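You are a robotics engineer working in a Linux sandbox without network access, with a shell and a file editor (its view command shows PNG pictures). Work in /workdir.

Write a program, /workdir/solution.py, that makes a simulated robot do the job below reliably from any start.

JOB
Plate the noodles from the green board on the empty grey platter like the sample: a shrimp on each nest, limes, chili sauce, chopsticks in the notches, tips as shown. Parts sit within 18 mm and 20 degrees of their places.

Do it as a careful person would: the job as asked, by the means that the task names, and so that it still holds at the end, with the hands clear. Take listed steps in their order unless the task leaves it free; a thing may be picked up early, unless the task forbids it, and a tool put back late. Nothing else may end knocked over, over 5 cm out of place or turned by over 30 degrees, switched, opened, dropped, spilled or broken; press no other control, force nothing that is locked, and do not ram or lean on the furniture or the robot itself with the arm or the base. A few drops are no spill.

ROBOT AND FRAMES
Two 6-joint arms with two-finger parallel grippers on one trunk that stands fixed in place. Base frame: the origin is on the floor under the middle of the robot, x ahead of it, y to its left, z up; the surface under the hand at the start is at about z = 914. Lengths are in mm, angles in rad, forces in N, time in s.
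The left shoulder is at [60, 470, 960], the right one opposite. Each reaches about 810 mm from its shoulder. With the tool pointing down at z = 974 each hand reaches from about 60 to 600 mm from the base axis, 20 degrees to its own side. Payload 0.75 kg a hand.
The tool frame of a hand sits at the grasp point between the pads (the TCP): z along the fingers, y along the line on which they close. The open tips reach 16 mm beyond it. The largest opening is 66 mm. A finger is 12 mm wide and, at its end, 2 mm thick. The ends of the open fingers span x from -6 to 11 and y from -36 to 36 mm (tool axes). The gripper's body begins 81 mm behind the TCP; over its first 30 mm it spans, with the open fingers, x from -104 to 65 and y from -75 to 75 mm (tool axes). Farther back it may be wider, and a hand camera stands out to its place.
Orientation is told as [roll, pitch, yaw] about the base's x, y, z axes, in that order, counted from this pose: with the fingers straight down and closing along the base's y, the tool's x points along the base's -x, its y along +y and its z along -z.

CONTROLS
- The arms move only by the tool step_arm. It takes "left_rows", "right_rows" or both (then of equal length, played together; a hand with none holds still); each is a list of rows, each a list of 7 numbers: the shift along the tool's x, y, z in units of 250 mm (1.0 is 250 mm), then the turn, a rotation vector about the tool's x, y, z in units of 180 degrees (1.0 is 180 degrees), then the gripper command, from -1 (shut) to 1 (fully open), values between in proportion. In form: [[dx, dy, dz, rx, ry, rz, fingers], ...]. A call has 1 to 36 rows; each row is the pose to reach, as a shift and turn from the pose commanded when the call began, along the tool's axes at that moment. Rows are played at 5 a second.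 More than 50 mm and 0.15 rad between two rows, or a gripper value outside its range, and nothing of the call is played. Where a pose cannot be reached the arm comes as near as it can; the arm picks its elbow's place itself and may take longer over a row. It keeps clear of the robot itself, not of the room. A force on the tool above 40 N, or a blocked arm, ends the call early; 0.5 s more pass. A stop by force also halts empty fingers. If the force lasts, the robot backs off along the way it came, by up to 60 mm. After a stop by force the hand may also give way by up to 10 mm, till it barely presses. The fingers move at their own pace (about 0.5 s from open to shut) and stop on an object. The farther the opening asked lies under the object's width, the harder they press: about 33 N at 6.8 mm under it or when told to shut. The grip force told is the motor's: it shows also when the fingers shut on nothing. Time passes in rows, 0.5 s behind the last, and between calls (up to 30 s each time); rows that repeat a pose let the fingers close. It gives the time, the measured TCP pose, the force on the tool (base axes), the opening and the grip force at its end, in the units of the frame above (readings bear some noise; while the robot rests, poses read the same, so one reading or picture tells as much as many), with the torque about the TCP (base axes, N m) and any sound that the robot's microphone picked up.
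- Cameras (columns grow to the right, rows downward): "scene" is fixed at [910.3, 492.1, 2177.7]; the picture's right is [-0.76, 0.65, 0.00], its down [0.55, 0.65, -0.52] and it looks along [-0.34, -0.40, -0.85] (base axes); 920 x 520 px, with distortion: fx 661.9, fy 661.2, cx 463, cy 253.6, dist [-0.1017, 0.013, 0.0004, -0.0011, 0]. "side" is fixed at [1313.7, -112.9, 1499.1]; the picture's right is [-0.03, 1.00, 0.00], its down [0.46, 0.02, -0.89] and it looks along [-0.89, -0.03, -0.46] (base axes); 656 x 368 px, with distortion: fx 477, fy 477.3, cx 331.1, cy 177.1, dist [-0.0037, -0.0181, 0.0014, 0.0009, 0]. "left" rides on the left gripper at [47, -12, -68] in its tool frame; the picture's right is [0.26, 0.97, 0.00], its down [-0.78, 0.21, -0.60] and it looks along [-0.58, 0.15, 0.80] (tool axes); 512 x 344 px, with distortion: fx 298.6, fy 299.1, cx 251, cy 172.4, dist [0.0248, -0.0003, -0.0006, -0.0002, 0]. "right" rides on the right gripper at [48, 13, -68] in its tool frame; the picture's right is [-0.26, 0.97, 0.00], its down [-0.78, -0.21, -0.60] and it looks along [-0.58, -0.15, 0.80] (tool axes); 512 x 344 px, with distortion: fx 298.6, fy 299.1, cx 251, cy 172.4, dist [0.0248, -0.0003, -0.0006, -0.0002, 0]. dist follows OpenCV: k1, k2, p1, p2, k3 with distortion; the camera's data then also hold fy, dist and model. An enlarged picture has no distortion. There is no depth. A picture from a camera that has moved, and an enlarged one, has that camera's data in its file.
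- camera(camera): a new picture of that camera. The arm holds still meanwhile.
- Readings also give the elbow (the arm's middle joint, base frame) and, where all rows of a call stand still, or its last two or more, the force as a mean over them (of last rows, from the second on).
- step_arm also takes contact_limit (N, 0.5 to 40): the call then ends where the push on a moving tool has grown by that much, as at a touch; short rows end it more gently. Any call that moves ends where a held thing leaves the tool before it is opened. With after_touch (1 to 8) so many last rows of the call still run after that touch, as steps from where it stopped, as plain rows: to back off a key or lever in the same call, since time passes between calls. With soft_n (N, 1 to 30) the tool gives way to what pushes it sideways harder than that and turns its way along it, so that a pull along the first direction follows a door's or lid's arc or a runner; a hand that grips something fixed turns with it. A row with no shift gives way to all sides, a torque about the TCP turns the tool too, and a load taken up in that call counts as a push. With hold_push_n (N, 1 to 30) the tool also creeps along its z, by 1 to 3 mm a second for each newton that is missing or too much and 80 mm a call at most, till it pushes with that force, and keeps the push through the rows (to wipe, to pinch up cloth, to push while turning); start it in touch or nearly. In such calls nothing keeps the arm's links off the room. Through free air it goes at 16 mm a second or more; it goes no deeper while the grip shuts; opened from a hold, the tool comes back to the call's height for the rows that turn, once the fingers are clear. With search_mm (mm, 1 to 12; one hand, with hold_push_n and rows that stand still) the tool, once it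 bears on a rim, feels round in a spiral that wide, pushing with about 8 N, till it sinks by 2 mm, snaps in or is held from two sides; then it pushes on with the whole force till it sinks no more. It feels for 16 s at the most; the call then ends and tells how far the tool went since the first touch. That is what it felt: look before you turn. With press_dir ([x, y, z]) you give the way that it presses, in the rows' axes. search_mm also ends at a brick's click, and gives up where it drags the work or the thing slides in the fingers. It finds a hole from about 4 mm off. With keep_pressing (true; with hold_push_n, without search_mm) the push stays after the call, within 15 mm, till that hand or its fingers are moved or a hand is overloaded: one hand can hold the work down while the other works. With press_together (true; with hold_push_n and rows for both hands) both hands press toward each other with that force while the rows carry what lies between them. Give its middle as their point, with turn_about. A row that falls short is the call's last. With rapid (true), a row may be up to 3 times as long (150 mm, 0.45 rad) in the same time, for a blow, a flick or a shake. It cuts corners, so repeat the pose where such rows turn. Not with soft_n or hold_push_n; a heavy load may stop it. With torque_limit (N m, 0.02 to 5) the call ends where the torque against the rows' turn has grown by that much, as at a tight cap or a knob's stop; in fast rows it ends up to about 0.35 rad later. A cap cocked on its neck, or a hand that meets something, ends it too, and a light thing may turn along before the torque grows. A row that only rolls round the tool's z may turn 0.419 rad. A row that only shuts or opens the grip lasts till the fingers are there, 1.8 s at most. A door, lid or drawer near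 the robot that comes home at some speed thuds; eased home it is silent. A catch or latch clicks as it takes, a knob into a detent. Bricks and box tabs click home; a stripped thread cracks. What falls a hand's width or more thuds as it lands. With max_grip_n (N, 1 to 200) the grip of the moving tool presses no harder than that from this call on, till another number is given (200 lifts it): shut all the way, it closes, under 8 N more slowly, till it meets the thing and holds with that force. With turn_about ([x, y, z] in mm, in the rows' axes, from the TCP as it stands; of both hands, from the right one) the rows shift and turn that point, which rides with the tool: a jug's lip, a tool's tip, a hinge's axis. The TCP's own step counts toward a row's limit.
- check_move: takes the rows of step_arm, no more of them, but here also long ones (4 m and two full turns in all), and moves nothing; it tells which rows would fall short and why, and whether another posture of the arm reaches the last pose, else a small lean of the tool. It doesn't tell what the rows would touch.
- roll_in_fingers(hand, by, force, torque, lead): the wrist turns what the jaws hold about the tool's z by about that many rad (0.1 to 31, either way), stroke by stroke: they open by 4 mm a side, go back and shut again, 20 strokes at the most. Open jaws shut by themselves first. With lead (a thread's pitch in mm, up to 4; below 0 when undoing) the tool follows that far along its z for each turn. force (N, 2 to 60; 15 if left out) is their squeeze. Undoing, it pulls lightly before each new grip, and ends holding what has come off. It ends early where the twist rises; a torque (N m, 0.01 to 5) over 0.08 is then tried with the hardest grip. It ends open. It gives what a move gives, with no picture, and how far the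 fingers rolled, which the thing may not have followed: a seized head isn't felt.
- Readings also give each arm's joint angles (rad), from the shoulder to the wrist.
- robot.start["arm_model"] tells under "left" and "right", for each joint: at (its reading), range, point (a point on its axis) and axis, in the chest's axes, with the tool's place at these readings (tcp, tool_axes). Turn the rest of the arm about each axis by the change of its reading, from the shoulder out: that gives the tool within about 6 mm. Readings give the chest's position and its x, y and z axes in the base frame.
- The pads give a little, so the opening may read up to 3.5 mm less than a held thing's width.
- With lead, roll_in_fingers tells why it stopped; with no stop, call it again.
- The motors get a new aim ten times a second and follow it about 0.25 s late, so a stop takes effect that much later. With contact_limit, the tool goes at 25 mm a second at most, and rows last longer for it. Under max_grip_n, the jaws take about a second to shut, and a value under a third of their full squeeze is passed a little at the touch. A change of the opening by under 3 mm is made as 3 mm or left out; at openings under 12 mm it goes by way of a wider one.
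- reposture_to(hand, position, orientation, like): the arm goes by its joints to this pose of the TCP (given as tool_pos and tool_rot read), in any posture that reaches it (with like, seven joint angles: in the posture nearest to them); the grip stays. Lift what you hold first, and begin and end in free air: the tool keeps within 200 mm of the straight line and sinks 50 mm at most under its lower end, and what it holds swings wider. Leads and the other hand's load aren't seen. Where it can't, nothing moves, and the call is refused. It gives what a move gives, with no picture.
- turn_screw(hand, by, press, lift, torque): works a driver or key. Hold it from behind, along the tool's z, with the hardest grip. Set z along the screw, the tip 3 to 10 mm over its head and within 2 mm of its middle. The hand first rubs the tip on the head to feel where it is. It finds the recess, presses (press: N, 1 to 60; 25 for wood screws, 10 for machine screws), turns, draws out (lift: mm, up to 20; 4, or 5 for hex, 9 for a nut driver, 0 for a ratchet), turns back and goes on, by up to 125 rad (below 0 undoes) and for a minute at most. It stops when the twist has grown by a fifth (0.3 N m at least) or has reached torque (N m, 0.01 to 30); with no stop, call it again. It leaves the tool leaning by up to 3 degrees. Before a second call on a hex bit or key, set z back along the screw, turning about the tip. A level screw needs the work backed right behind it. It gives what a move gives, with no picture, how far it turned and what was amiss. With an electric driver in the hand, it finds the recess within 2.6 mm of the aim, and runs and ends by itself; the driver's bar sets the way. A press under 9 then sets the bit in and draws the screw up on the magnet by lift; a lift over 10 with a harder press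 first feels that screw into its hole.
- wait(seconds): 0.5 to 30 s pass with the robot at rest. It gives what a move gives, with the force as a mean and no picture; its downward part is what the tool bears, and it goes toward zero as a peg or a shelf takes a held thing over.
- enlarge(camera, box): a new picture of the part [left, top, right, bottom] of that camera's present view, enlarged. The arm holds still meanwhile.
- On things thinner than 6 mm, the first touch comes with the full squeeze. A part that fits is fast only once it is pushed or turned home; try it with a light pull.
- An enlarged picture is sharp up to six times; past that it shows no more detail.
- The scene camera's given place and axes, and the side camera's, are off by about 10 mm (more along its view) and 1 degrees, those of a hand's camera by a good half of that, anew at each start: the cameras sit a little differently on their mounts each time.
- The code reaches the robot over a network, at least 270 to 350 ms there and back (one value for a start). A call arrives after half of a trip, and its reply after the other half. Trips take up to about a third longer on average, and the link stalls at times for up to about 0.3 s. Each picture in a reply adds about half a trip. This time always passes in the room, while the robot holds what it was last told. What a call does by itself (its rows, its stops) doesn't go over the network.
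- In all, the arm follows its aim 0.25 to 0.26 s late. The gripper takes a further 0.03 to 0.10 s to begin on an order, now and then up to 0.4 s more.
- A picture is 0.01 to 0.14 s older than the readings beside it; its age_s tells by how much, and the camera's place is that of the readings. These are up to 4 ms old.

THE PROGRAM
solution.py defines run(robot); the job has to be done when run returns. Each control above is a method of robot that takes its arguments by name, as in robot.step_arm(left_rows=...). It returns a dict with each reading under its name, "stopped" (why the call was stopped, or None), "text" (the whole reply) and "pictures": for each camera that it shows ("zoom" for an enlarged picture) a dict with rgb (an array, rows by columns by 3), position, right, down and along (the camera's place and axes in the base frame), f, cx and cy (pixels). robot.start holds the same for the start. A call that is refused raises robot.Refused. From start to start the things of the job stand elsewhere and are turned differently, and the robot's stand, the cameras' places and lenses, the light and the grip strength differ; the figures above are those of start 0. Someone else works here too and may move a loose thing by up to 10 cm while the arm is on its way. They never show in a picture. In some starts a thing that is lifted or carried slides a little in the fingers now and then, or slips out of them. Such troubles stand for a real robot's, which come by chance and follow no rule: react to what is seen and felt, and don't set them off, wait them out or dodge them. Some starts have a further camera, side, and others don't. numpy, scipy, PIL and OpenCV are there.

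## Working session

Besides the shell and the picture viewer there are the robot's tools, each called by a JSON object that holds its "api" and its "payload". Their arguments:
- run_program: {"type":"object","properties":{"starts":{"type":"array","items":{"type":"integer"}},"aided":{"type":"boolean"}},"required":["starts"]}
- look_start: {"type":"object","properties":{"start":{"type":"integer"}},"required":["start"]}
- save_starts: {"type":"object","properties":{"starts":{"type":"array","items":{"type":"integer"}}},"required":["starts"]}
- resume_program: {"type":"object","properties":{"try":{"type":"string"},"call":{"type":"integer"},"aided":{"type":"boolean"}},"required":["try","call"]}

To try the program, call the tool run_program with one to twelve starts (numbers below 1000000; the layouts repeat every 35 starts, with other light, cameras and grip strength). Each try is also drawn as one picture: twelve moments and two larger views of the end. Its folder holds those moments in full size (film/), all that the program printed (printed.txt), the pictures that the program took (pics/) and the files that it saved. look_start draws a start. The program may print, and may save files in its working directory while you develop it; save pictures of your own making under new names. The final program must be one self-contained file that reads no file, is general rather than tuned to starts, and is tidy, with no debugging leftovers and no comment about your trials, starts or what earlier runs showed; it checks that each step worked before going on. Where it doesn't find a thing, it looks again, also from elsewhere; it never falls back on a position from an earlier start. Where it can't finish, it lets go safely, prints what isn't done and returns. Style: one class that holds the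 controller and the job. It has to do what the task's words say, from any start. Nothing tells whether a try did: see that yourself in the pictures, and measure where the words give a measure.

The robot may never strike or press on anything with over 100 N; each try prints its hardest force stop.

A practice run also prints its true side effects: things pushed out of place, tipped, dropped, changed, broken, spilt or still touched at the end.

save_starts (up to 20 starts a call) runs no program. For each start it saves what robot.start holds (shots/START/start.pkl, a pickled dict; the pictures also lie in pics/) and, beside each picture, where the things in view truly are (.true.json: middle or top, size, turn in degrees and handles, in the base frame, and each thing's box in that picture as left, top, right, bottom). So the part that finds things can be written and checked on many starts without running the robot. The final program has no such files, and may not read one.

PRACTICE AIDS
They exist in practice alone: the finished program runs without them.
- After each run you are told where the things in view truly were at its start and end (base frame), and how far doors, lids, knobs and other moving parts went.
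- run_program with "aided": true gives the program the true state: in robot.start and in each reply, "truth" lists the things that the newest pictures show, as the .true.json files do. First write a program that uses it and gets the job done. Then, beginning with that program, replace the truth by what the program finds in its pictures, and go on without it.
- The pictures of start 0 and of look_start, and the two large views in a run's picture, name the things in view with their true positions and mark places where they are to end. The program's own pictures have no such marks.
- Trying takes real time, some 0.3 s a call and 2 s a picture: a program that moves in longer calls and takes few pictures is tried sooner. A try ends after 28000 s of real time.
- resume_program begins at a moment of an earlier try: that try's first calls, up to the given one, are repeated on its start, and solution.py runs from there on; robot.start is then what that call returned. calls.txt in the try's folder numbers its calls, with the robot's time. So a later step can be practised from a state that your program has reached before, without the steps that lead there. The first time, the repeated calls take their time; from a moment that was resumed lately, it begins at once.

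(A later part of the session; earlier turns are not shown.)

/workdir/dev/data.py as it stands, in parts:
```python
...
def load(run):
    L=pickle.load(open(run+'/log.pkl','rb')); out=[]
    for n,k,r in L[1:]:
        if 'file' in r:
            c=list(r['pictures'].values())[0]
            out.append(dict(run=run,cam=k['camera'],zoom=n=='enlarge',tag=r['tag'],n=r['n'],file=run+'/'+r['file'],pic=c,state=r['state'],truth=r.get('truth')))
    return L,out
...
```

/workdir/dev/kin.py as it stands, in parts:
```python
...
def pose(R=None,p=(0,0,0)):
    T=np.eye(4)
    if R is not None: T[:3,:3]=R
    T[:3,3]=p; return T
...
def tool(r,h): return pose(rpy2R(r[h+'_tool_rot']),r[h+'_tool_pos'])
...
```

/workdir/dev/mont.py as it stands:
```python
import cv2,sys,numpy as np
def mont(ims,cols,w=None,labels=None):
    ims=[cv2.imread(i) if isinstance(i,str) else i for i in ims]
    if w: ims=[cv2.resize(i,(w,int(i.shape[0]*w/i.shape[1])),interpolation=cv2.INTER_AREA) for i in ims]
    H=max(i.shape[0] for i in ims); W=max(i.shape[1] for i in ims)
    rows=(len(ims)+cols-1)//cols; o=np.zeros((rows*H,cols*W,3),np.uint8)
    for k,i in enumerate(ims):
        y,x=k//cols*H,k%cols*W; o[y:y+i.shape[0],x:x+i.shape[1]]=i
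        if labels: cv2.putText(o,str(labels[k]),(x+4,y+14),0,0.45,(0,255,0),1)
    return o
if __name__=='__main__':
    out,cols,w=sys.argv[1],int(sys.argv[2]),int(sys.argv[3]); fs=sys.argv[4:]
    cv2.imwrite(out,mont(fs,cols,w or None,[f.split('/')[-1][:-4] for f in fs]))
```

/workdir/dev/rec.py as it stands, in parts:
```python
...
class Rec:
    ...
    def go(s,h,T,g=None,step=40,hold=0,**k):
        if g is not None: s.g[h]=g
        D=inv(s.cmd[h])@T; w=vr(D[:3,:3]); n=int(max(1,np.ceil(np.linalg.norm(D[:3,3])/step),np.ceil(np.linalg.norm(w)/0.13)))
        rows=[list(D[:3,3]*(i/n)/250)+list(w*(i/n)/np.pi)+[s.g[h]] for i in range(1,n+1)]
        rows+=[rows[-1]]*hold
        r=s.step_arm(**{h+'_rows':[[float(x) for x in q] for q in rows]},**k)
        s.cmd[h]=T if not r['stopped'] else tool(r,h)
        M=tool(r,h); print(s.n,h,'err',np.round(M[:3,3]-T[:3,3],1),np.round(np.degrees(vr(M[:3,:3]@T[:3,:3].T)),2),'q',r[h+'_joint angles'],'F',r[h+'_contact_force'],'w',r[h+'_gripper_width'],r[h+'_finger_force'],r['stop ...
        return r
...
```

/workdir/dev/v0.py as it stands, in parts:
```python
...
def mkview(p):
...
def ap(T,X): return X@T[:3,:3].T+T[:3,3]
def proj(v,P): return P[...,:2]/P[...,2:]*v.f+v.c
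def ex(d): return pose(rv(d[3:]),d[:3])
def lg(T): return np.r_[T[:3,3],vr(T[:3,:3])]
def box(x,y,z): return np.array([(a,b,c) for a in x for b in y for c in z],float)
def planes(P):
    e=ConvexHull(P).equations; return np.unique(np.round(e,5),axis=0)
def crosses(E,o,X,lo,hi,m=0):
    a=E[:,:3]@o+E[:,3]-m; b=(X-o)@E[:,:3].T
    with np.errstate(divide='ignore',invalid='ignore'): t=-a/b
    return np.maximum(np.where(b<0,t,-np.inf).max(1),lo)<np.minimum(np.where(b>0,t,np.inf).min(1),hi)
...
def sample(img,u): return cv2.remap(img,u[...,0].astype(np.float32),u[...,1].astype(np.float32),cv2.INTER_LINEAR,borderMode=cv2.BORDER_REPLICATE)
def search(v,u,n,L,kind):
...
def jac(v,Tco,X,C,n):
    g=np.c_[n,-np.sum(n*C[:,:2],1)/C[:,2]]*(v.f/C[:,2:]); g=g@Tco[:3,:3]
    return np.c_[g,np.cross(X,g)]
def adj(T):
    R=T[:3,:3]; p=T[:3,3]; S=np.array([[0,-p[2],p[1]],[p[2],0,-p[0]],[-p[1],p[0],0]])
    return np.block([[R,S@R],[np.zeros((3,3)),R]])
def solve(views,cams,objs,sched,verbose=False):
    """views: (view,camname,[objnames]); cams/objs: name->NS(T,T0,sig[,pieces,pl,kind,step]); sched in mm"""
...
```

View /workdir/dev/a.png

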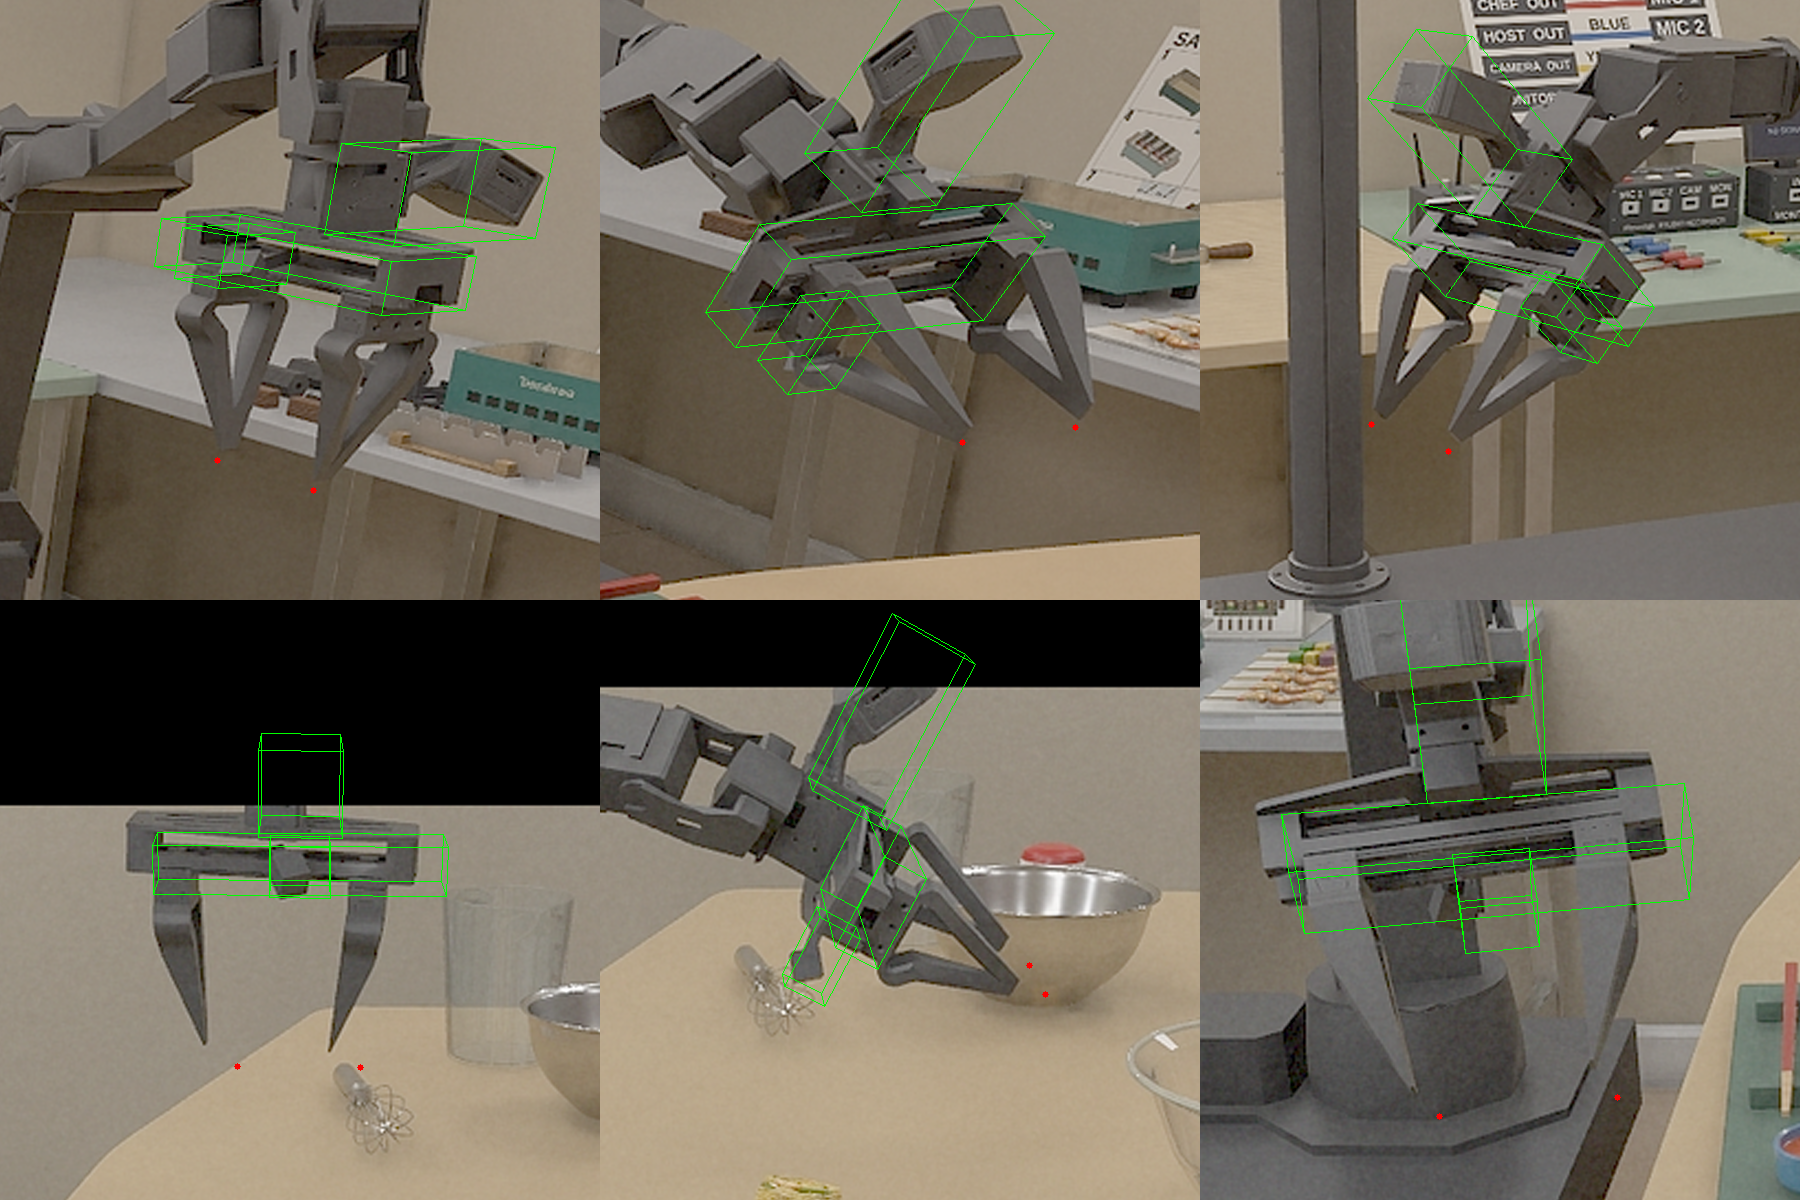

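```bash
cd /workdir/dev
cat > b1.py <<'E'
from shapes0 import *; from mont import mont
import sys
np.set_printoptions(linewidth=220,suppress=True,precision=2)
fpar,eyes=pickle.load(open('f1.pkl','rb'))
def fing(w,s):
    P=np.array([[-2.1,0,16],[7.8,0,16],[-2.1,1.8,16],[7.8,1.8,16],[-25,6.3,-48],[24,6.3,-48],[-13,29.8,-48],[20.6,29.8,-48]]); P[:,1]=s*(P[:,1]+w/2); return P
PAR['board']=[170,125,10,2]; PAR['chop']=[4,3.6,2.2,50]; PAR['wedge']=[27,24,60,-12,2.,0]
b0=build
def build(k,p):
    if k=='board':
        pts=[]
        for t in np.linspace(0,np.pi/2,4):
            for a in np.linspace(0,np.pi/2,4 if t<1.5 else 1):
                r=p[3]; d=r*np.array([np.cos(t)*np.cos(a),np.sin(a)*np.cos(t),np.sin(t)])+[p[0]-r,p[1]-r,p[2]/2-r]; pts+=list(d*box((-1,1),(-1,1),(-1,1))+[0,0,p[2]/2])
        return [np.array(pts)]
    if k=='wedge':
        t=np.linspace(0,np.pi,17); c=np.cos(t); r=(1-np.abs(c)**2)**(1/p[4])
        return [np.vstack([np.c_[p[0]*c,p[3]+p[1]*r*np.cos(a),(p[1]+p[5])*r*np.sin(a)][(0 if a==0 else 1):(17 if a==0 else 16)] for a in np.radians(p[2])*np.linspace(0,1,6)])]
    return b0(k,p)
PAR={k:np.array(v,float) for k,v in PAR.items()}; P0={k:v.copy() for k,v in PAR.items()}
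def cont(v,Tco,pieces,pl,step):
    o=inv(Tco)[:3,3]; out=[]; base=0
    for k,(P,E) in enumerate(zip(pieces,pl)):
        ax=-E[np.argmax(E@[*o,1]),:3]; d=P-o; e1=np.cross(ax,[.3,.8,.1]); e2=np.cross(ax,e1)
        h=ConvexHull(np.c_[d@e1,d@e2]/(d@ax)[:,None]).vertices; h2=np.roll(h,-1); A,B=P[h],P[h2]
        m=(A+B)/2-o; m/=np.linalg.norm(m,axis=1)[:,None]; nn=np.cross(B-A,m); l=np.linalg.norm(nn,axis=1); s=np.r_[0,np.cumsum(l)]
        t=np.arange(step/2,s[-1],step); i=np.searchsorted(s,t)-1; t=(t-s[i])/l[i]; X=A[i]+t[:,None]*(B-A)[i]; N=nn[i]/l[i][:,None]; N*=np.sign(np.sum(N*(X-P.mean(0)),1))[:,None]
        ok=np.ones(len(X),bool)
        for j,F in enumerate(pl):
            if j!=k and abs(j-k)<4: ok&=~crosses(F,o,X+.3*N,0,9)
        out.append(np.c_[X,N,h[i]+base,h2[i]+base,t][ok]); base+=len(P)
    Z=np.vstack(out); C=ap(Tco,Z[:,:3]); Z=Z[C[:,2]>10]; C=C[C[:,2]>10]; n=(Z[:,3:6]@Tco[:3,:3].T)[:,:2]
    return Z,proj(v,C),n/np.linalg.norm(n,axis=1)[:,None],C
S=[]
for s in(0,3,7,9,12,20,28,31):
    cams,objs,out=pickle.load(open(f'm8_{s}.pkl','rb')); L,P=load(f'/workdir/runs/006_start{s}')
    V=[NS(e=e,cam='s') for e in P if e['cam']=='scene' and e['zoom']]
    var={'s':NS(T=cams['s'].T,T0=cams['s'].T.copy(),sig=[10]*3+[.01]*3)}
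    for k,o in objs.items():
        var[k]=NS(T=o.T,T0=o.T.copy(),shape=getattr(o,'shape',k),sig=[3,3,3,.2,.2,.2] if getattr(o,'tilted',0) else [1,1,.05,1e-3,1e-3,.02] if k not in('board','platter') else [.5,.5,.01,1e-5,1e-5,.005],tilted=getattr(o,'tilted',0))
    for i,o in enumerate(out):
        if o['inl']>.5 and o['n']>60: var[i]=NS(T=o['T'],T0=o['T'].copy(),sig=[8]*3+[.05]*3,o=o); V.append(NS(e=o['e'],cam=i))
    for w in V:
        w.v=mkview(pic(w.e)); w.v.feat=w.v.feat.astype(np.float32); w.block=cv2.dilate((w.v.rgb.max(2)==0).astype(np.uint8),np.ones((9,9),np.uint8)); del w.v.rgb
        if w.cam!='s':
            X=inv(tool(w.e['state'],w.e['cam']))@w.v.T@ex(eyes[s,w.e['cam']]); var[w.cam].X=X
            for sg in(-1,1):
                q=cv2.convexHull(proj(w.v,ap(inv(X),fing(66,sg))).astype(np.int32)); cv2.fillConvexPoly(w.block,q,1); cv2.polylines(w.block,[q],True,1,11)
    S.append(NS(s=s,V=V,var=var))
off={}; n=0
for k in PAR: off[k]=np.arange(n,n+len(PAR[k])); n+=len(PAR[k])
for it,Lmm in enumerate([2.5,2.5,2,2,1.5,1.5,1.2,1.2]):
    SH={k:build(k,p) for k,p in PAR.items()}; PL={k:[planes(p) for p in v] for k,v in SH.items()}
    DV={k:np.array([(np.vstack(build(k,p+1e-3*e))-np.vstack(SH[k]))/1e-3 for e in np.eye(len(p))]) for k,p in PAR.items()}
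    Hs=np.eye(n)/4; gs=-np.concatenate([PAR[k]-P0[k] for k in PAR])/4; stat={k:[] for k in PAR}
    for st in S:
        ix={k:n+6*i+np.arange(6) for i,k in enumerate(st.var)}; N=n+6*len(ix); H=np.zeros((N,N)); g=np.zeros(N)
        for k,o in st.var.items(): H[ix[k],ix[k]]+=1/np.array(o.sig)**2; g[ix[k]]-=lg(inv(o.T0)@o.T)/np.array(o.sig)**2
        for w in st.V:
            v=w.v; cam=st.var[w.cam]; block=w.block.copy(); th=[(np.linalg.norm(o.T[:3,3]-cam.T[:3,3])+1e4*(k in('board','platter')),k) for k,o in st.var.items() if hasattr(o,'shape')]; cam.cnt=[0,0]
            for _,k in sorted(th):
                o=st.var[k]; Tco=inv(cam.T)@o.T; big=o.shape in('board','platter','chop')
                if not big and(Tco[2,3]<20 or (abs(proj(v,Tco[:3,3])-v.size/2)>v.size/2+40*v.f/Tco[2,3]).any()): continue
                Z,u,nn,C=cont(v,Tco,SH[o.shape],PL[o.shape],4 if big else 2)
                if len(Z)<5: continue
                ok=((u>4)&(u<v.size-5)).all(1); ok&=sample(block,u[None])[0]==0
                if k not in('board','platter'):
                    q=cv2.convexHull(u.astype(np.int32)); cv2.fillConvexPoly(block,q,1); cv2.polylines(block,[q],True,1,7)
                Z,u,nn,C=Z[ok],u[ok],nn[ok],C[ok]
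                if len(Z)<8: continue
                L=int(np.clip(Lmm*np.median(v.f/C[:,2]),3,40)); r,wt=search(v,u,nn,L,k if k in('board','platter') else 'item'); J=jac(v,Tco,Z[:,:3],C,nn)
                sg=np.maximum(Lmm/3*v.f/C[:,2],.8); wt=wt/(1+(r/sg)**2); stat[o.shape].append((r*C[:,2]/v.f)[wt>.1]); cam.cnt[0]+=(wt>.35).sum(); cam.cnt[1]+=len(wt); wt=wt/sg**2/3
                D=DV[o.shape]; t=Z[:,8:]; dX=D[:,Z[:,6].astype(int)]*(1-t)+D[:,Z[:,7].astype(int)]*t
                JJ=np.c_[np.einsum('pnk,nk->np',dX,J[:,:3]),J,-J@adj(inv(Tco))]; I=np.r_[off[o.shape],ix[k],ix[w.cam]]
                H[np.ix_(I,I)]+=JJ.T@(JJ*wt[:,None]); g[I]+=JJ.T@(wt*r)
        st.Pi=np.linalg.inv(H[n:,n:]); st.B=H[n:,:n]; st.g=g[n:]; Hs+=H[:n,:n]-st.B.T@st.Pi@st.B; gs+=g[:n]-st.B.T@st.Pi@st.g
    d=np.linalg.solve(Hs,gs)
    for k in PAR: PAR[k]+=d[off[k]]
    for st in S:
        e=st.Pi@(st.g-st.B@d)
        for i,o in enumerate(st.var.values()): o.T=o.T@ex(e[6*i:6*i+6]); o.P=st.Pi[6*i:6*i+6,6*i:6*i+6]
    print(Lmm,{k:round(float(np.median(abs(np.concatenate(v)))),2) for k,v in stat.items()},flush=True)
for k in PAR: print(k,PAR[k] if k!='shrimp' else PAR[k].reshape(-1,4))
pickle.dump((PAR,{st.s:st.var for st in S}),open('b1.pkl','wb'))
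E
time python b1.py
```

```text
2.5 {'nest': 0.66, 'dish': 0.4, 'wedge': 0.45, 'shrimp': 0.65, 'chop': 0.42, 'platter': 0.31, 'board': 0.16}
2.5 {'nest': 0.43, 'dish': 0.27, 'wedge': 0.23, 'shrimp': 0.6, 'chop': 0.31, 'platter': 0.28, 'board': 0.17}
2 {'nest': 0.34, 'dish': 0.24, 'wedge': 0.22, 'shrimp': 0.5, 'chop': 0.28, 'platter': 0.29, 'board': 0.18}
2 {'nest': 0.31, 'dish': 0.22, 'wedge': 0.21, 'shrimp': 0.43, 'chop': 0.27, 'platter': 0.28, 'board': 0.18}
1.5 {'nest': 0.3, 'dish': 0.2, 'wedge': 0.21, 'shrimp': 0.38, 'chop': 0.27, 'platter': 0.29, 'board': 0.18}
1.5 {'nest': 0.29, 'dish': 0.19, 'wedge': 0.2, 'shrimp': 0.37, 'chop': 0.26, 'platter': 0.28, 'board': 0.17}
1.2 {'nest': 0.29, 'dish': 0.19, 'wedge': 0.2, 'shrimp': 0.36, 'chop': 0.26, 'platter': 0.28, 'board': 0.17}
1.2 {'nest': 0.29, 'dish': 0.18, 'wedge': 0.19, 'shrimp': 0.35, 'chop': 0.26, 'platter': 0.28, 'board': 0.16}
nest [24.34 27.88 28.66 28.31 26.   23.93]
dish [20.56 24.76 25.55 26.59]
wedge [ 27.33  24.87  59.53 -12.73   2.03   0.45]
shrimp [[ 15.53   2.31   8.09   7.91]
 [  9.63   8.78   8.11   8.85]
 [  1.28  11.95   7.94   8.73]
 [ -8.7    9.77   7.77   7.7 ]
 [-14.2    3.26   7.41   7.16]
 [-16.05  -4.05   7.59   5.37]
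 [-14.24 -12.43   7.51   3.66]
 [-12.71 -14.02   7.68   4.7 ]
 [-11.36 -19.6    7.71   3.3 ]
 [ -6.39 -12.24   8.01   2.36]]
chop [ 4.07  3.19  2.42 49.36]
platter [160.23  84.99  16.88]
board [170.45 125.14   9.93   3.55]
real	0m39.241s
user	0m44.376s
sys	0m1.674s
```

```bash
cd /workdir/dev; cat > b2.py <<'E'
from shapes0 import *
import sys
np.set_printoptions(linewidth=220,suppress=True,precision=2)
PAR,S=pickle.load(open('b1.pkl','rb')); I=[0,1,3,4,5,6]
def frames(h,q):
    s=SG[h]; F=[pose(rz(s*q[0]),[60,-470*s,960.])]; F.append(F[-1]@pose(ry(q[1]))); F.append(F[-1]@pose(ry(q[3]),[60,0,300])); F.append(F[-1]@pose(rz(s*q[4]),[0,0,300])); F.append(F[-1]@pose(ry(q[5]))); F.append(F[-1]@pose(rz(s*q[6]))); 
    ax=[s*F[0][:3,2],F[1][:3,1],F[2][:3,1],s*F[3][:3,2],F[4][:3,1],s*F[5][:3,2]]
    return F,np.array(ax),F[-1]@pose(None,[0,0,199.7])
def torque(h,q):
    F,ax,T=frames(h,q); M=[(1,F[1]@[20,0,200,1],.8),(2,F[2]@[0,0,130,1],.55),(3,F[3]@[0,0,-50,1],.4),(4,F[4]@[0,0,45,1],.12),(5,T@[-15,0,-110,1],.55)]
    return np.array([sum(m*np.cross(c[:3]-F[j][:3,3],[0,0,-9.81e-3])@ax[j] for k,c,m in M if k>=j) for j in range(6)])
D=[]
for s,var in S.items():
    for h in('left','right'):
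        O=[o for k,o in var.items() if hasattr(o,'X') and o.o['h']==h and o.cnt[1]>80 and o.cnt[0]>.6*o.cnt[1]]; R=[]; prev=None
        for o in O:
            T=tool(o.o['e']['state'],h); q=ik(h,T)[0]; F,ax,_=frames(h,q); Tt=o.T@inv(o.X)
            e=np.r_[Tt[:3,3]-T[:3,3],vr(Tt[:3,:3]@T[:3,:3].T)]; J=np.array([np.r_[np.cross(a,T[:3,3]-f[:3,3]),a] for a,f in zip(ax,F)]).T
            A=np.kron(np.eye(2),T[:3,:3])@adj(o.X); R.append(NS(e=e,J=J,q=q[I],C=A@o.P@A.T*4,tau=torque(h,q),T=T,n=o.o['e']['n']))
        D.append((s,h,R))
def fit(feat,sig,play,show=False):
    res=[];ll=0;X=[]
    for s,h,R in D:
        A=np.vstack([feat(r) for r in R]); e=np.concatenate([r.e for r in R]); import scipy.linalg as sl
        C=sl.block_diag(*[r.C+r.J@np.diag(play[:6]**2)@r.J.T+np.diag([play[6]**2]*3+[1e-6]*3) for r in R]); K=A@np.diag(sig**2)@A.T+C; a=np.linalg.solve(K,e); x=sig**2*(A.T@a)
        ll+=.5*e@a+.5*np.linalg.slogdet(K)[1]; r=(e-A@x).reshape(-1,6); res.append(r); X.append(x)
        if show: print(s,h[0],len(R),np.degrees(x[:6]),x[6:12],np.degrees(x[12:]),'|',np.sqrt((r**2).mean(0))*[1,1,1,57,57,57])
    return ll,np.vstack(res)
if __name__=='__main__':
  from scipy.optimize import minimize
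  def skew(p): return np.array([[0,-p[2],p[1]],[p[2],0,-p[0]],[-p[1],p[0],0]])
  sh=np.r_[np.eye(3),np.zeros((3,3))]
  M={'off':(lambda r:np.c_[r.J,sh,np.r_[r.T[:3,:3],np.zeros((3,3))]],[.01,.01,.01,.04,.04,.04,2,2,1,1,1,1]),
   'flex':(lambda r:np.c_[r.J,sh,np.r_[r.T[:3,:3],np.zeros((3,3))],r.J[:,1:5]*r.tau[1:5]],[.01,.01,.01,.04,.04,.04,2,2,1,1,1,1,.003,.003,.02,.02]),
   'gain':(lambda r:np.c_[r.J,sh,np.r_[r.T[:3,:3],np.zeros((3,3))],r.J*(r.q-[.5,.3,1,0,1.5,0])],[.01,.01,.01,.04,.04,.04,2,2,1,1,1,1]+[.005]*6),
   'lash':(lambda r:np.c_[r.J,sh,np.r_[r.T[:3,:3],np.zeros((3,3))],r.J[:,3:]*np.tanh(r.tau[3:]/.02)],[.01,.01,.01,.04,.04,.04,2,2,1,1,1,1]+[.005]*3)}
  for k,(f,sg) in M.items():
    x0=np.log(np.r_[sg,[.002]*6,.5]); n=len(sg)
    r=minimize(lambda x:fit(f,np.exp(x[:n]),np.exp(x[n:]))[0]+.05*np.sum((x-x0)**2),x0,method='L-BFGS-B',options=dict(maxiter=25)); x=np.exp(r.x)
    ll,res=fit(f,x[:n],x[n:],k in('flex',)); print(k,round(ll,1),'sig',np.degrees(x[:6]),x[6:12],np.degrees(x[12:n]),'play',np.degrees(x[n:-1]),x[-1:],'rms',np.sqrt((res**2).mean(0))*[1,1,1,57,57,57])
E
time python b2.py
```

```text
off -2165.2 sig [0.64 0.11 0.18 1.96 1.26 2.24] [4.35 2.18 0.25 0.57 0.44 0.47] [] play [0.   0.01 0.   0.01 0.01 0.01] [0.03] rms [1.16 1.77 1.02 0.45 0.35 0.25]
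0 l 14 [-0.11  0.    0.06  0.27 -0.53 -0.05] [-2.55  1.6   0.02 -0.05 -0.47  0.31] [-0.01  0.01 -0.73 -0.03] | [0.81 0.75 0.54 0.16 0.21 0.13]
0 r 13 [-0.13 -0.01  0.    0.05 -0.59  0.16] [-2.82 -1.84  0.03  1.01  0.26 -0.22] [-0.01  0.   -0.83  0.02] | [1.63 0.74 0.7  0.23 0.34 0.27]
3 l 10 [ 0.78  0.01 -0.03 -2.87 -0.4  -0.88] [-1.96 -1.83  0.07  1.06 -0.25  0.15] [ 0.   -0.    0.02 -0.01] | [0.66 0.84 1.11 0.29 0.29 0.1 ]
3 r 11 [ 0.07 -0.    0.1   0.05 -1.23  0.66] [-3.58 -3.73 -0.04 -0.3   0.25 -0.08] [-0.01  0.01 -0.22  0.  ] | [2.57 4.83 1.54 0.57 0.64 0.7 ]
7 l 13 [-0.    0.01 -0.12 -0.09 -0.31 -2.87] [-2.25  0.77  0.13  0.48 -0.2  -0.37] [ 0.02 -0.01 -0.49  0.01] | [1.17 2.62 1.52 1.12 0.51 0.17]
7 r 11 [ 0.81  0.01  0.1  -2.34 -0.32  0.88] [ 0.03 -0.65 -0.07  0.3   1.04  0.04] [ 0.    0.01 -0.49  0.02] | [1.27 0.75 0.68 0.17 0.34 0.19]
9 l 11 [ 0.35 -0.   -0.05 -1.15 -0.2  -2.63] [-1.44  0.44  0.08  0.39  0.1   0.1 ] [-0.   -0.   -1.21 -0.01] | [0.48 0.97 0.86 0.26 0.14 0.13]
9 r 6 [ 1.17  0.    0.01 -3.77 -0.64 -2.87] [-3.21  0.35 -0.02  0.04  0.14  0.05] [ 0.    0.   -0.04 -0.  ] | [1.24 1.93 0.7  0.36 0.25 0.29]
12 l 8 [ 0.33  0.   -0.06 -1.36  1.25 -5.46] [ 2.24 -0.83  0.02  0.39 -0.18  0.05] [ 0.   -0.01  0.24 -0.02] | [0.38 0.42 0.26 0.13 0.1  0.11]
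12 r 10 [ 0.36  0.01  0.05 -2.    2.7  -0.02] [ 7.7   1.02 -0.04  0.88 -0.46  0.04] [ 0.01  0.01 -0.01  0.02] | [0.5  0.41 0.46 0.13 0.13 0.1 ]
20 l 13 [-1.16  0.   -0.1   3.44  1.39 -1.05] [2.98 3.63 0.12 0.95 0.12 0.09] [-0.   -0.01 -0.77 -0.03] | [1.3  1.16 1.14 0.41 0.29 0.21]
20 r 10 [ 0.77  0.    0.04 -1.79 -1.14 -1.15] [-3.7  -0.6  -0.05  0.56 -0.2   0.03] [-0.    0.01 -0.33  0.03] | [0.74 0.84 1.3  0.2  0.19 0.1 ]
28 l 13 [-0.71 -0.01 -0.14  2.33 -0.72 -1.73] [-3.15  2.75  0.16  1.31  0.04 -0.48] [ 0.   -0.01 -1.24  0.02] | [0.85 2.04 1.37 0.51 0.62 0.26]
28 r 11 [ 0.88 -0.    0.05 -2.34  1.5   3.15] [ 4.8  -0.48 -0.01 -0.13 -0.24 -0.2 ] [-0.    0.01 -0.19  0.04] | [0.38 1.1  0.23 0.18 0.11 0.09]
31 l 7 [ 0.05 -0.   -0.09  0.61  0.16  2.1 ] [ 1.36  3.59  0.04  0.45 -0.11 -0.16] [-0.   -0.01 -0.92  0.  ] | [0.52 1.2  0.65 0.27 0.13 0.27]
31 r 10 [-0.01  0.    0.06 -0.48 -2.72  2.24] [-11.12  -0.01  -0.04   0.05   0.15   0.04] [-0.    0.01  0.02 -0.  ] | [1.15 1.18 0.74 0.34 0.29 0.09]
flex -2178.8 sig [0.64 0.03 0.11 1.97 1.26 2.24] [4.37 2.12 0.27 0.75 0.45 0.39] [0.01 0.02 0.8  0.09] play [0.   0.   0.   0.01 0.01 0.01] [0.03] rms [1.15 1.75 0.98 0.43 0.35 0.25]
gain -2180.0 sig [0.65 0.06 0.1  1.97 1.25 2.25] [4.4  2.13 0.23 0.6  0.47 0.25] [0.15 0.07 0.06 0.19 0.02 0.02] play [0.   0.   0.   0.01 0.01 0.01] [0.02] rms [1.17 1.75 1.02 0.44 0.36 0.25]
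lash -2178.0 sig [0.64 0.1  0.16 1.97 1.27 2.24] [4.37 2.07 0.24 0.79 0.43 0.48] [0.08 0.05 0.03] play [0.   0.   0.   0.01 0.01 0.01] [0.03] rms [1.14 1.75 0.98 0.42 0.35 0.25]
real	0m20.585s
user	0m29.450s
sys	0m0.104s
```

```bash
cd /workdir/dev
cat > c1.py <<'E'
src=open('b1.py').read().split("S=[]\nfor s in")[0]; exec(src)
PAR,S=pickle.load(open('b1.pkl','rb')); SH={k:build(k,p) for k,p in PAR.items()}; PL={k:[planes(p) for p in v] for k,v in SH.items()}
CL=['counter','board','platter','nest','shrimp','wedge','dish','chop','finger']; out=[]
for s,var in S.items():
    L,P=load(f'/workdir/runs/006_start{s}')
    V=[(e,var['s']) for e in P if e['cam']=='scene' and e['tag'] in('board','platter')]+[(o.o['e'],o) for o in var.values() if hasattr(o,'X') and o.cnt[0]>.6*o.cnt[1]]
    for e,cam in V:
        v=mkview(pic(e)); H,W=v.rgb.shape[:2]; uv=np.dstack(np.meshgrid(np.arange(W),np.arange(H))); d=np.dstack([(uv-v.c)/v.f,np.ones((H,W))])@cam.T[:3,:3].T; o=cam.T[:3,3]
        hit=lambda z:o+d*((z-o[2])/np.minimum(d[...,2:],-1e-3)); G=hit(914); lab=np.where((G[...,0]>310)&(G[...,0]<600)&(G[...,1]>-260)&(G[...,1]<600),0,255).astype(np.uint8)
        for k,z,a,b in(('board',924,170,125),('platter',925,160,85)):
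            q=abs(ap(inv(var[k].T),hit(z))); lab[(q[...,0]<a+14)&(q[...,1]<b+14)]=255; lab[(q[...,0]<a-8)&(q[...,1]<b-8)]=CL.index(k)
        for _,k in sorted([(-np.linalg.norm(t.T[:3,3]-o),k) for k,t in var.items() if hasattr(t,'shape') and k not in('board','platter')]):
            t=var[k]; m=np.zeros((H,W),np.uint8)
            for p in SH[t.shape]:
                C=ap(inv(cam.T)@t.T,p)
                if C[:,2].min()>5: cv2.fillConvexPoly(m,cv2.convexHull(proj(v,C).astype(np.int32)),1)
            lab[cv2.dilate(m,np.ones((7,7),np.uint8))>0]=255; lab[cv2.erode(m,np.ones((3,3),np.uint8))>0]=CL.index(t.shape)
        if hasattr(cam,'X'):
            m=np.zeros((H,W),np.uint8)
            for sg in(-1,1): cv2.fillConvexPoly(m,cv2.convexHull(proj(v,ap(inv(cam.X),fing(66,sg))).astype(np.int32)),1)
            lab[cv2.dilate(m,np.ones((7,7),np.uint8))>0]=255; lab[(cv2.erode(m,np.ones((7,7),np.uint8))>0)&(v.rgb.max(2)<70)]=8
        lab[cv2.dilate((v.rgb.max(2)==0).astype(np.uint8),np.ones((7,7),np.uint8))>0]=255
        F=v.feat*[1,1,2]
        if (lab==0).sum()<3000: continue
        ref=np.median(F[lab==0],0); med={CL[c]:np.median(F[lab==c],0)-ref for c in(1,2) if (lab==c).sum()>2000}
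        smp={CL[c]:(F[lab==c]-ref)[np.random.permutation((lab==c).sum())[:1500]].astype(np.float32) for c in range(9)}
        out.append(dict(s=s,cam=e['cam'],ref=ref,med=med,smp=smp))
pickle.dump(out,open('c1.pkl','wb'))
for s in S:
    for c in('scene','left','right'):
        O=[o for o in out if o['s']==s and o['cam']==c]; f=lambda A:f"{np.mean(A,0)}±{np.std(A,0)}" if len(A) else '-'
        if s in(0,7,20,28): print(s,c,len(O),f([o['ref'] for o in O]),'B',f([o['med']['board'] for o in O if 'board' in o['med']]),'P',f([o['med']['platter'] for o in O if 'platter' in o['med']]))
ims=[]
for cam in(('scene',),('left','right')):
  for (i,j,rj) in((0,1,(-1,1.6)),(0,2,(-2.2,.8))):
    im=np.zeros((520,600,3),np.float32); col=[(255,255,255),(0,140,0),(200,120,120),(0,255,255),(0,120,255),(0,255,0),(255,60,0),(0,0,255),(255,0,255)]
    for c,k in enumerate(CL):
        X=np.vstack([o['smp'][k] for o in out if o['cam'] in cam])
        if not len(X): continue
        h=np.histogram2d(X[:,j],X[:,i],(520,600),(rj,(-1.3,1.7)))[0][::-1]; h=cv2.GaussianBlur(h,(0,0),4); z=np.sort(h.ravel())[::-1]; cs=np.cumsum(z)/z.sum()
        for p,t in((.6,2),(.93,1)): cv2.drawContours(im,cv2.findContours((h>z[np.searchsorted(cs,p)]).astype(np.uint8),cv2.RETR_LIST,cv2.CHAIN_APPROX_NONE)[0],-1,col[c],t)
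        cv2.putText(im,k,(520,20+16*c),0,.5,col[c])
    for a in np.arange(-1,1.6,.25): cv2.putText(im,f'{a:g}',(int((a+1.3)*200)-8,515),0,.35,(200,200,200)); 
    for a in np.arange(-2,1.6,.25): cv2.putText(im,f'{a:g}',(0,int(520*(rj[1]-a)/(rj[1]-rj[0]))+4),0,.35,(200,200,200))
    ims.append(im.astype(np.uint8))
cv2.imwrite('a.png',mont(ims,2))
E
time python c1.py
```

```text
0 scene 2 [0.21 0.33 4.93]±[0.01 0.01 0.03] B [-0.37 -0.16 -0.48]±[0.01 0.   0.06] P [-0.18 -0.35 -0.07]±[0.01 0.01 0.09]
0 left 11 [0.21 0.35 4.96]±[0.01 0.03 0.07] B [-0.4  -0.16 -0.5 ]±[0.01 0.03 0.06] P [-0.19 -0.38 -0.24]±[0.01 0.02 0.03]
0 right 13 [0.23 0.34 5.01]±[0.02 0.04 0.09] B [-0.37 -0.19 -0.42]±[0.02 0.03 0.09] P [-0.18 -0.35 -0.31]±[0.02 0.05 0.07]
7 scene 2 [0.06 0.27 5.09]±[0.   0.   0.01] B [-0.45 -0.17 -0.59]±[0.   0.   0.01] P [-0.19 -0.39 -0.29]±[0.   0.   0.01]
7 left 10 [0.26 0.4  4.97]±[0.01 0.04 0.13] B [-0.4  -0.17 -0.55]±[0.01 0.03 0.08] P [-0.18 -0.35 -0.26]±[0.01 0.03 0.17]
7 right 12 [0.25 0.37 5.04]±[0.01 0.03 0.1 ] B [-0.4  -0.17 -0.47]±[0.02 0.01 0.1 ] P [-0.18 -0.37 -0.35]±[0.01 0.03 0.09]
20 scene 2 [0.21 0.34 4.95]±[0.   0.   0.01] B [-0.41 -0.17 -0.51]±[0.   0.   0.01] P [-0.19 -0.38 -0.23]±[0.   0.01 0.04]
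20 left 13 [0.19 0.35 4.97]±[0.01 0.03 0.06] B [-0.4  -0.16 -0.52]±[0.01 0.04 0.04] P [-0.19 -0.38 -0.24]±[0.01 0.03 0.06]
20 right 12 [0.18 0.34 4.93]±[0.01 0.02 0.05] B [-0.39 -0.15 -0.45]±[0.02 0.03 0.03] P [-0.19 -0.38 -0.28]±[0.01 0.02 0.04]
28 scene 2 [0.19 0.34 4.99]±[0.   0.   0.05] B [-0.4  -0.17 -0.52]±[0.   0.   0.06] P [-0.19 -0.38 -0.09]±[0.   0.   0.06]
28 left 10 [0.23 0.35 5.05]±[0.01 0.02 0.08] B [-0.42 -0.15 -0.61]±[0.02 0.02 0.1 ] P [-0.19 -0.38 -0.26]±[0.01 0.02 0.05]
28 right 12 [0.2  0.34 5.08]±[0.01 0.03 0.05] B [-0.43 -0.15 -0.66]±[0.01 0.02 0.04] P [-0.2  -0.39 -0.32]±[0.01 0.03 0.06]
real	0m13.844s
user	0m13.652s
sys	0m0.657s
```

View /workdir/dev/a.png

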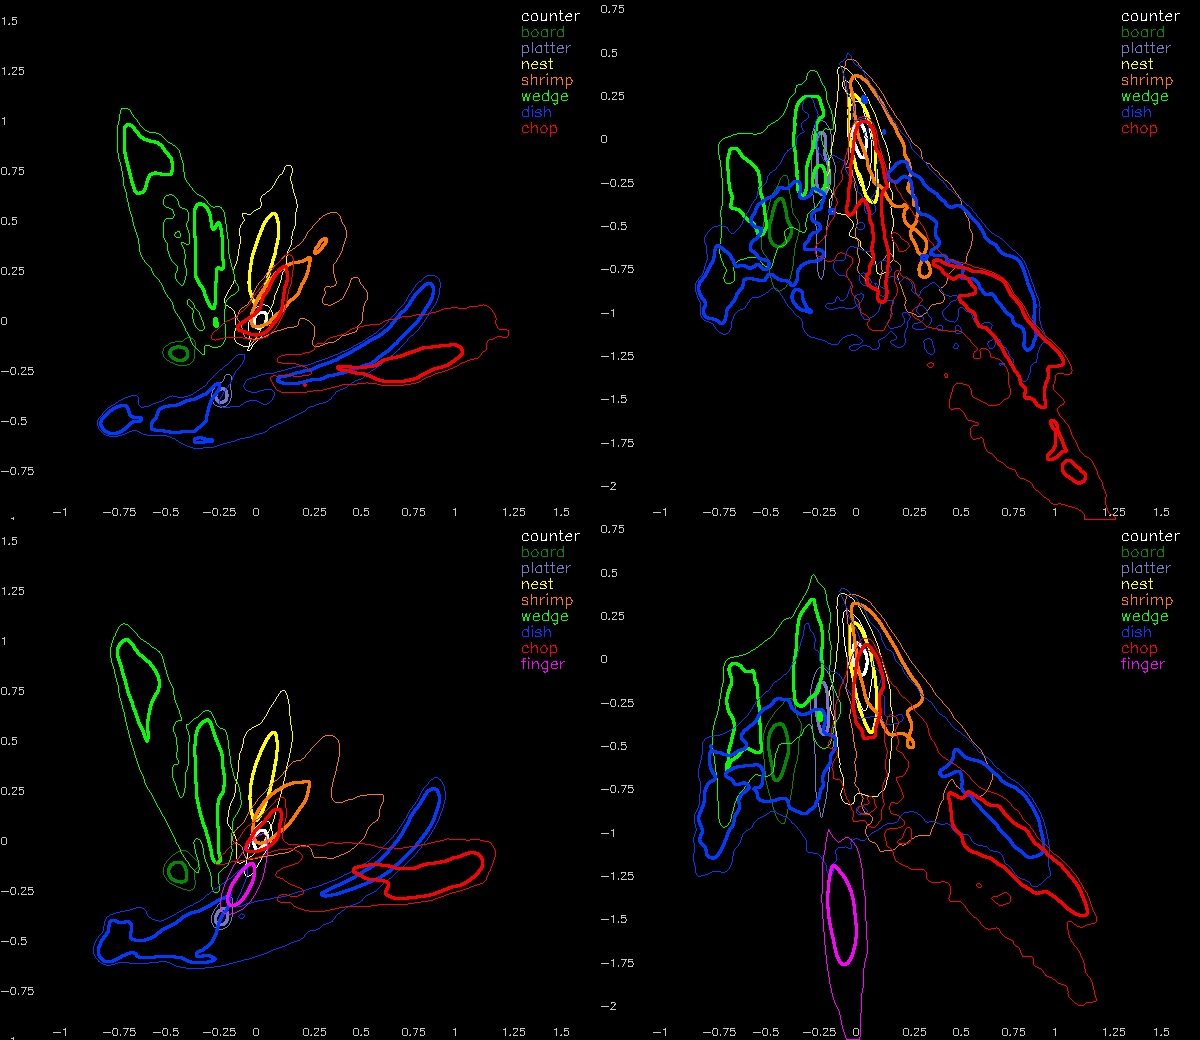

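```bash
cd /workdir/dev; cat > j1.py <<'E'
exec(open('b2.py').read().split("D=[]")[0])
from mont import mont
rows=[]
for run in RUNS:
    L,_=load(run); cmd={h:tool(L[0][2],h) for h in SG}
    for n,k,r in L[1:]:
        if n!='step_arm': continue
        for h in SG:
            if h+'_rows' in k:
                W=np.array(k[h+'_rows']); Ts=[cmd[h]@pose(rv(w[3:6]*np.pi),w[:3]*250) for w in W]; Q=[ik(h,T) for T in [cmd[h]]+Ts]; cmd[h]=Ts[-1]
                if any(q is None for q in Q) or r['stopped']: continue
                Q=np.array([q[0][I] for q in Q]); d=np.diff(Q,axis=0); d=d[abs(d).sum(1)>1e-6]
                q=ik(h,tool(r,h))[0]; rows.append(dict(run=run,h=h,e=q[I]-Q[-1],last=d[-3:].sum(0),tau=torque(h,q),hold=len(W)-len(d),F=r[h+'_contact_force']))
ims=[]; runs=sorted({r['run'] for r in rows})
for j in range(6):
    R=[r for r in rows if r['hold']>=2]; e=np.degrees([r['e'][j] for r in R]); t=np.array([r['tau'][j] for r in R]); l=np.array([r['last'][j] for r in R])
    im=np.zeros((400,600,3),np.uint8); x=t if j else l; sx=max(abs(x)); se=max(abs(e))
    for a,b,c,r in zip(x,e,l,R): cv2.circle(im,(int(300+290*a/sx),int(200-190*b/se)),2 if abs(c)<.03 else 3,(0,0,255) if c>0 else (255,200,0),-1 if r['h']=='left' else 1)
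    cv2.line(im,(0,200),(600,200),(90,90,90)); cv2.line(im,(300,0),(300,400),(90,90,90)); cv2.putText(im,f'j{j} x{sx:.2f} e{se:.2f}deg',(5,15),0,.5,(255,255,255)); ims.append(im)
    m=abs(l)>.03; out=[]
    for run in runs:
        for h in SG:
            mm=m&np.array([r['run']==run and r['h']==h for r in R]); A=np.c_[t,np.sign(l)][mm]; c=np.linalg.lstsq(A,e[mm],rcond=1e-3)[0]; out.append([*c,np.std(e[mm]-A@c)])
    out=np.array(out); A=np.c_[t,np.sign(l),np.sign(l)*abs(t),np.ones(len(t))][m]; c=np.linalg.lstsq(A,e[m],rcond=1e-4)[0]; print(j,out.mean(0),out.std(0),'all',c,np.std(e[m]-A@c))
cv2.imwrite('a.png',mont(ims,3))
E
python j1.py
```

```text
0 [ 0.   -0.02  0.17] [0.   0.06 0.06] all [ 0.   -0.01  0.   -0.09] 0.22884719707777143
1 [ 0.06 -0.63  0.27] [0.04 0.15 0.06] all [ 0.16 -0.26 -0.07 -0.52] 0.3065914204801509
2 [ 0.02 -0.36  0.42] [0.04 0.07 0.13] all [ 0.83  1.08 -0.38 -3.11] 0.4749289665640654
3 [ 0.47 -0.1   0.3 ] [2.02 0.13 0.11] all [ 0.58 -0.12  0.24  0.15] 0.5192727732637491
4 [ 0.48 -0.13  0.27] [0.42 0.07 0.06] all [-0.05 -0.26  0.46  0.16] 0.29902704594639645
5 [-1.93 -0.15  0.22] [5.03 0.07 0.06] all [-1.66 -0.17  0.38 -0.09] 0.29255488444741806
```

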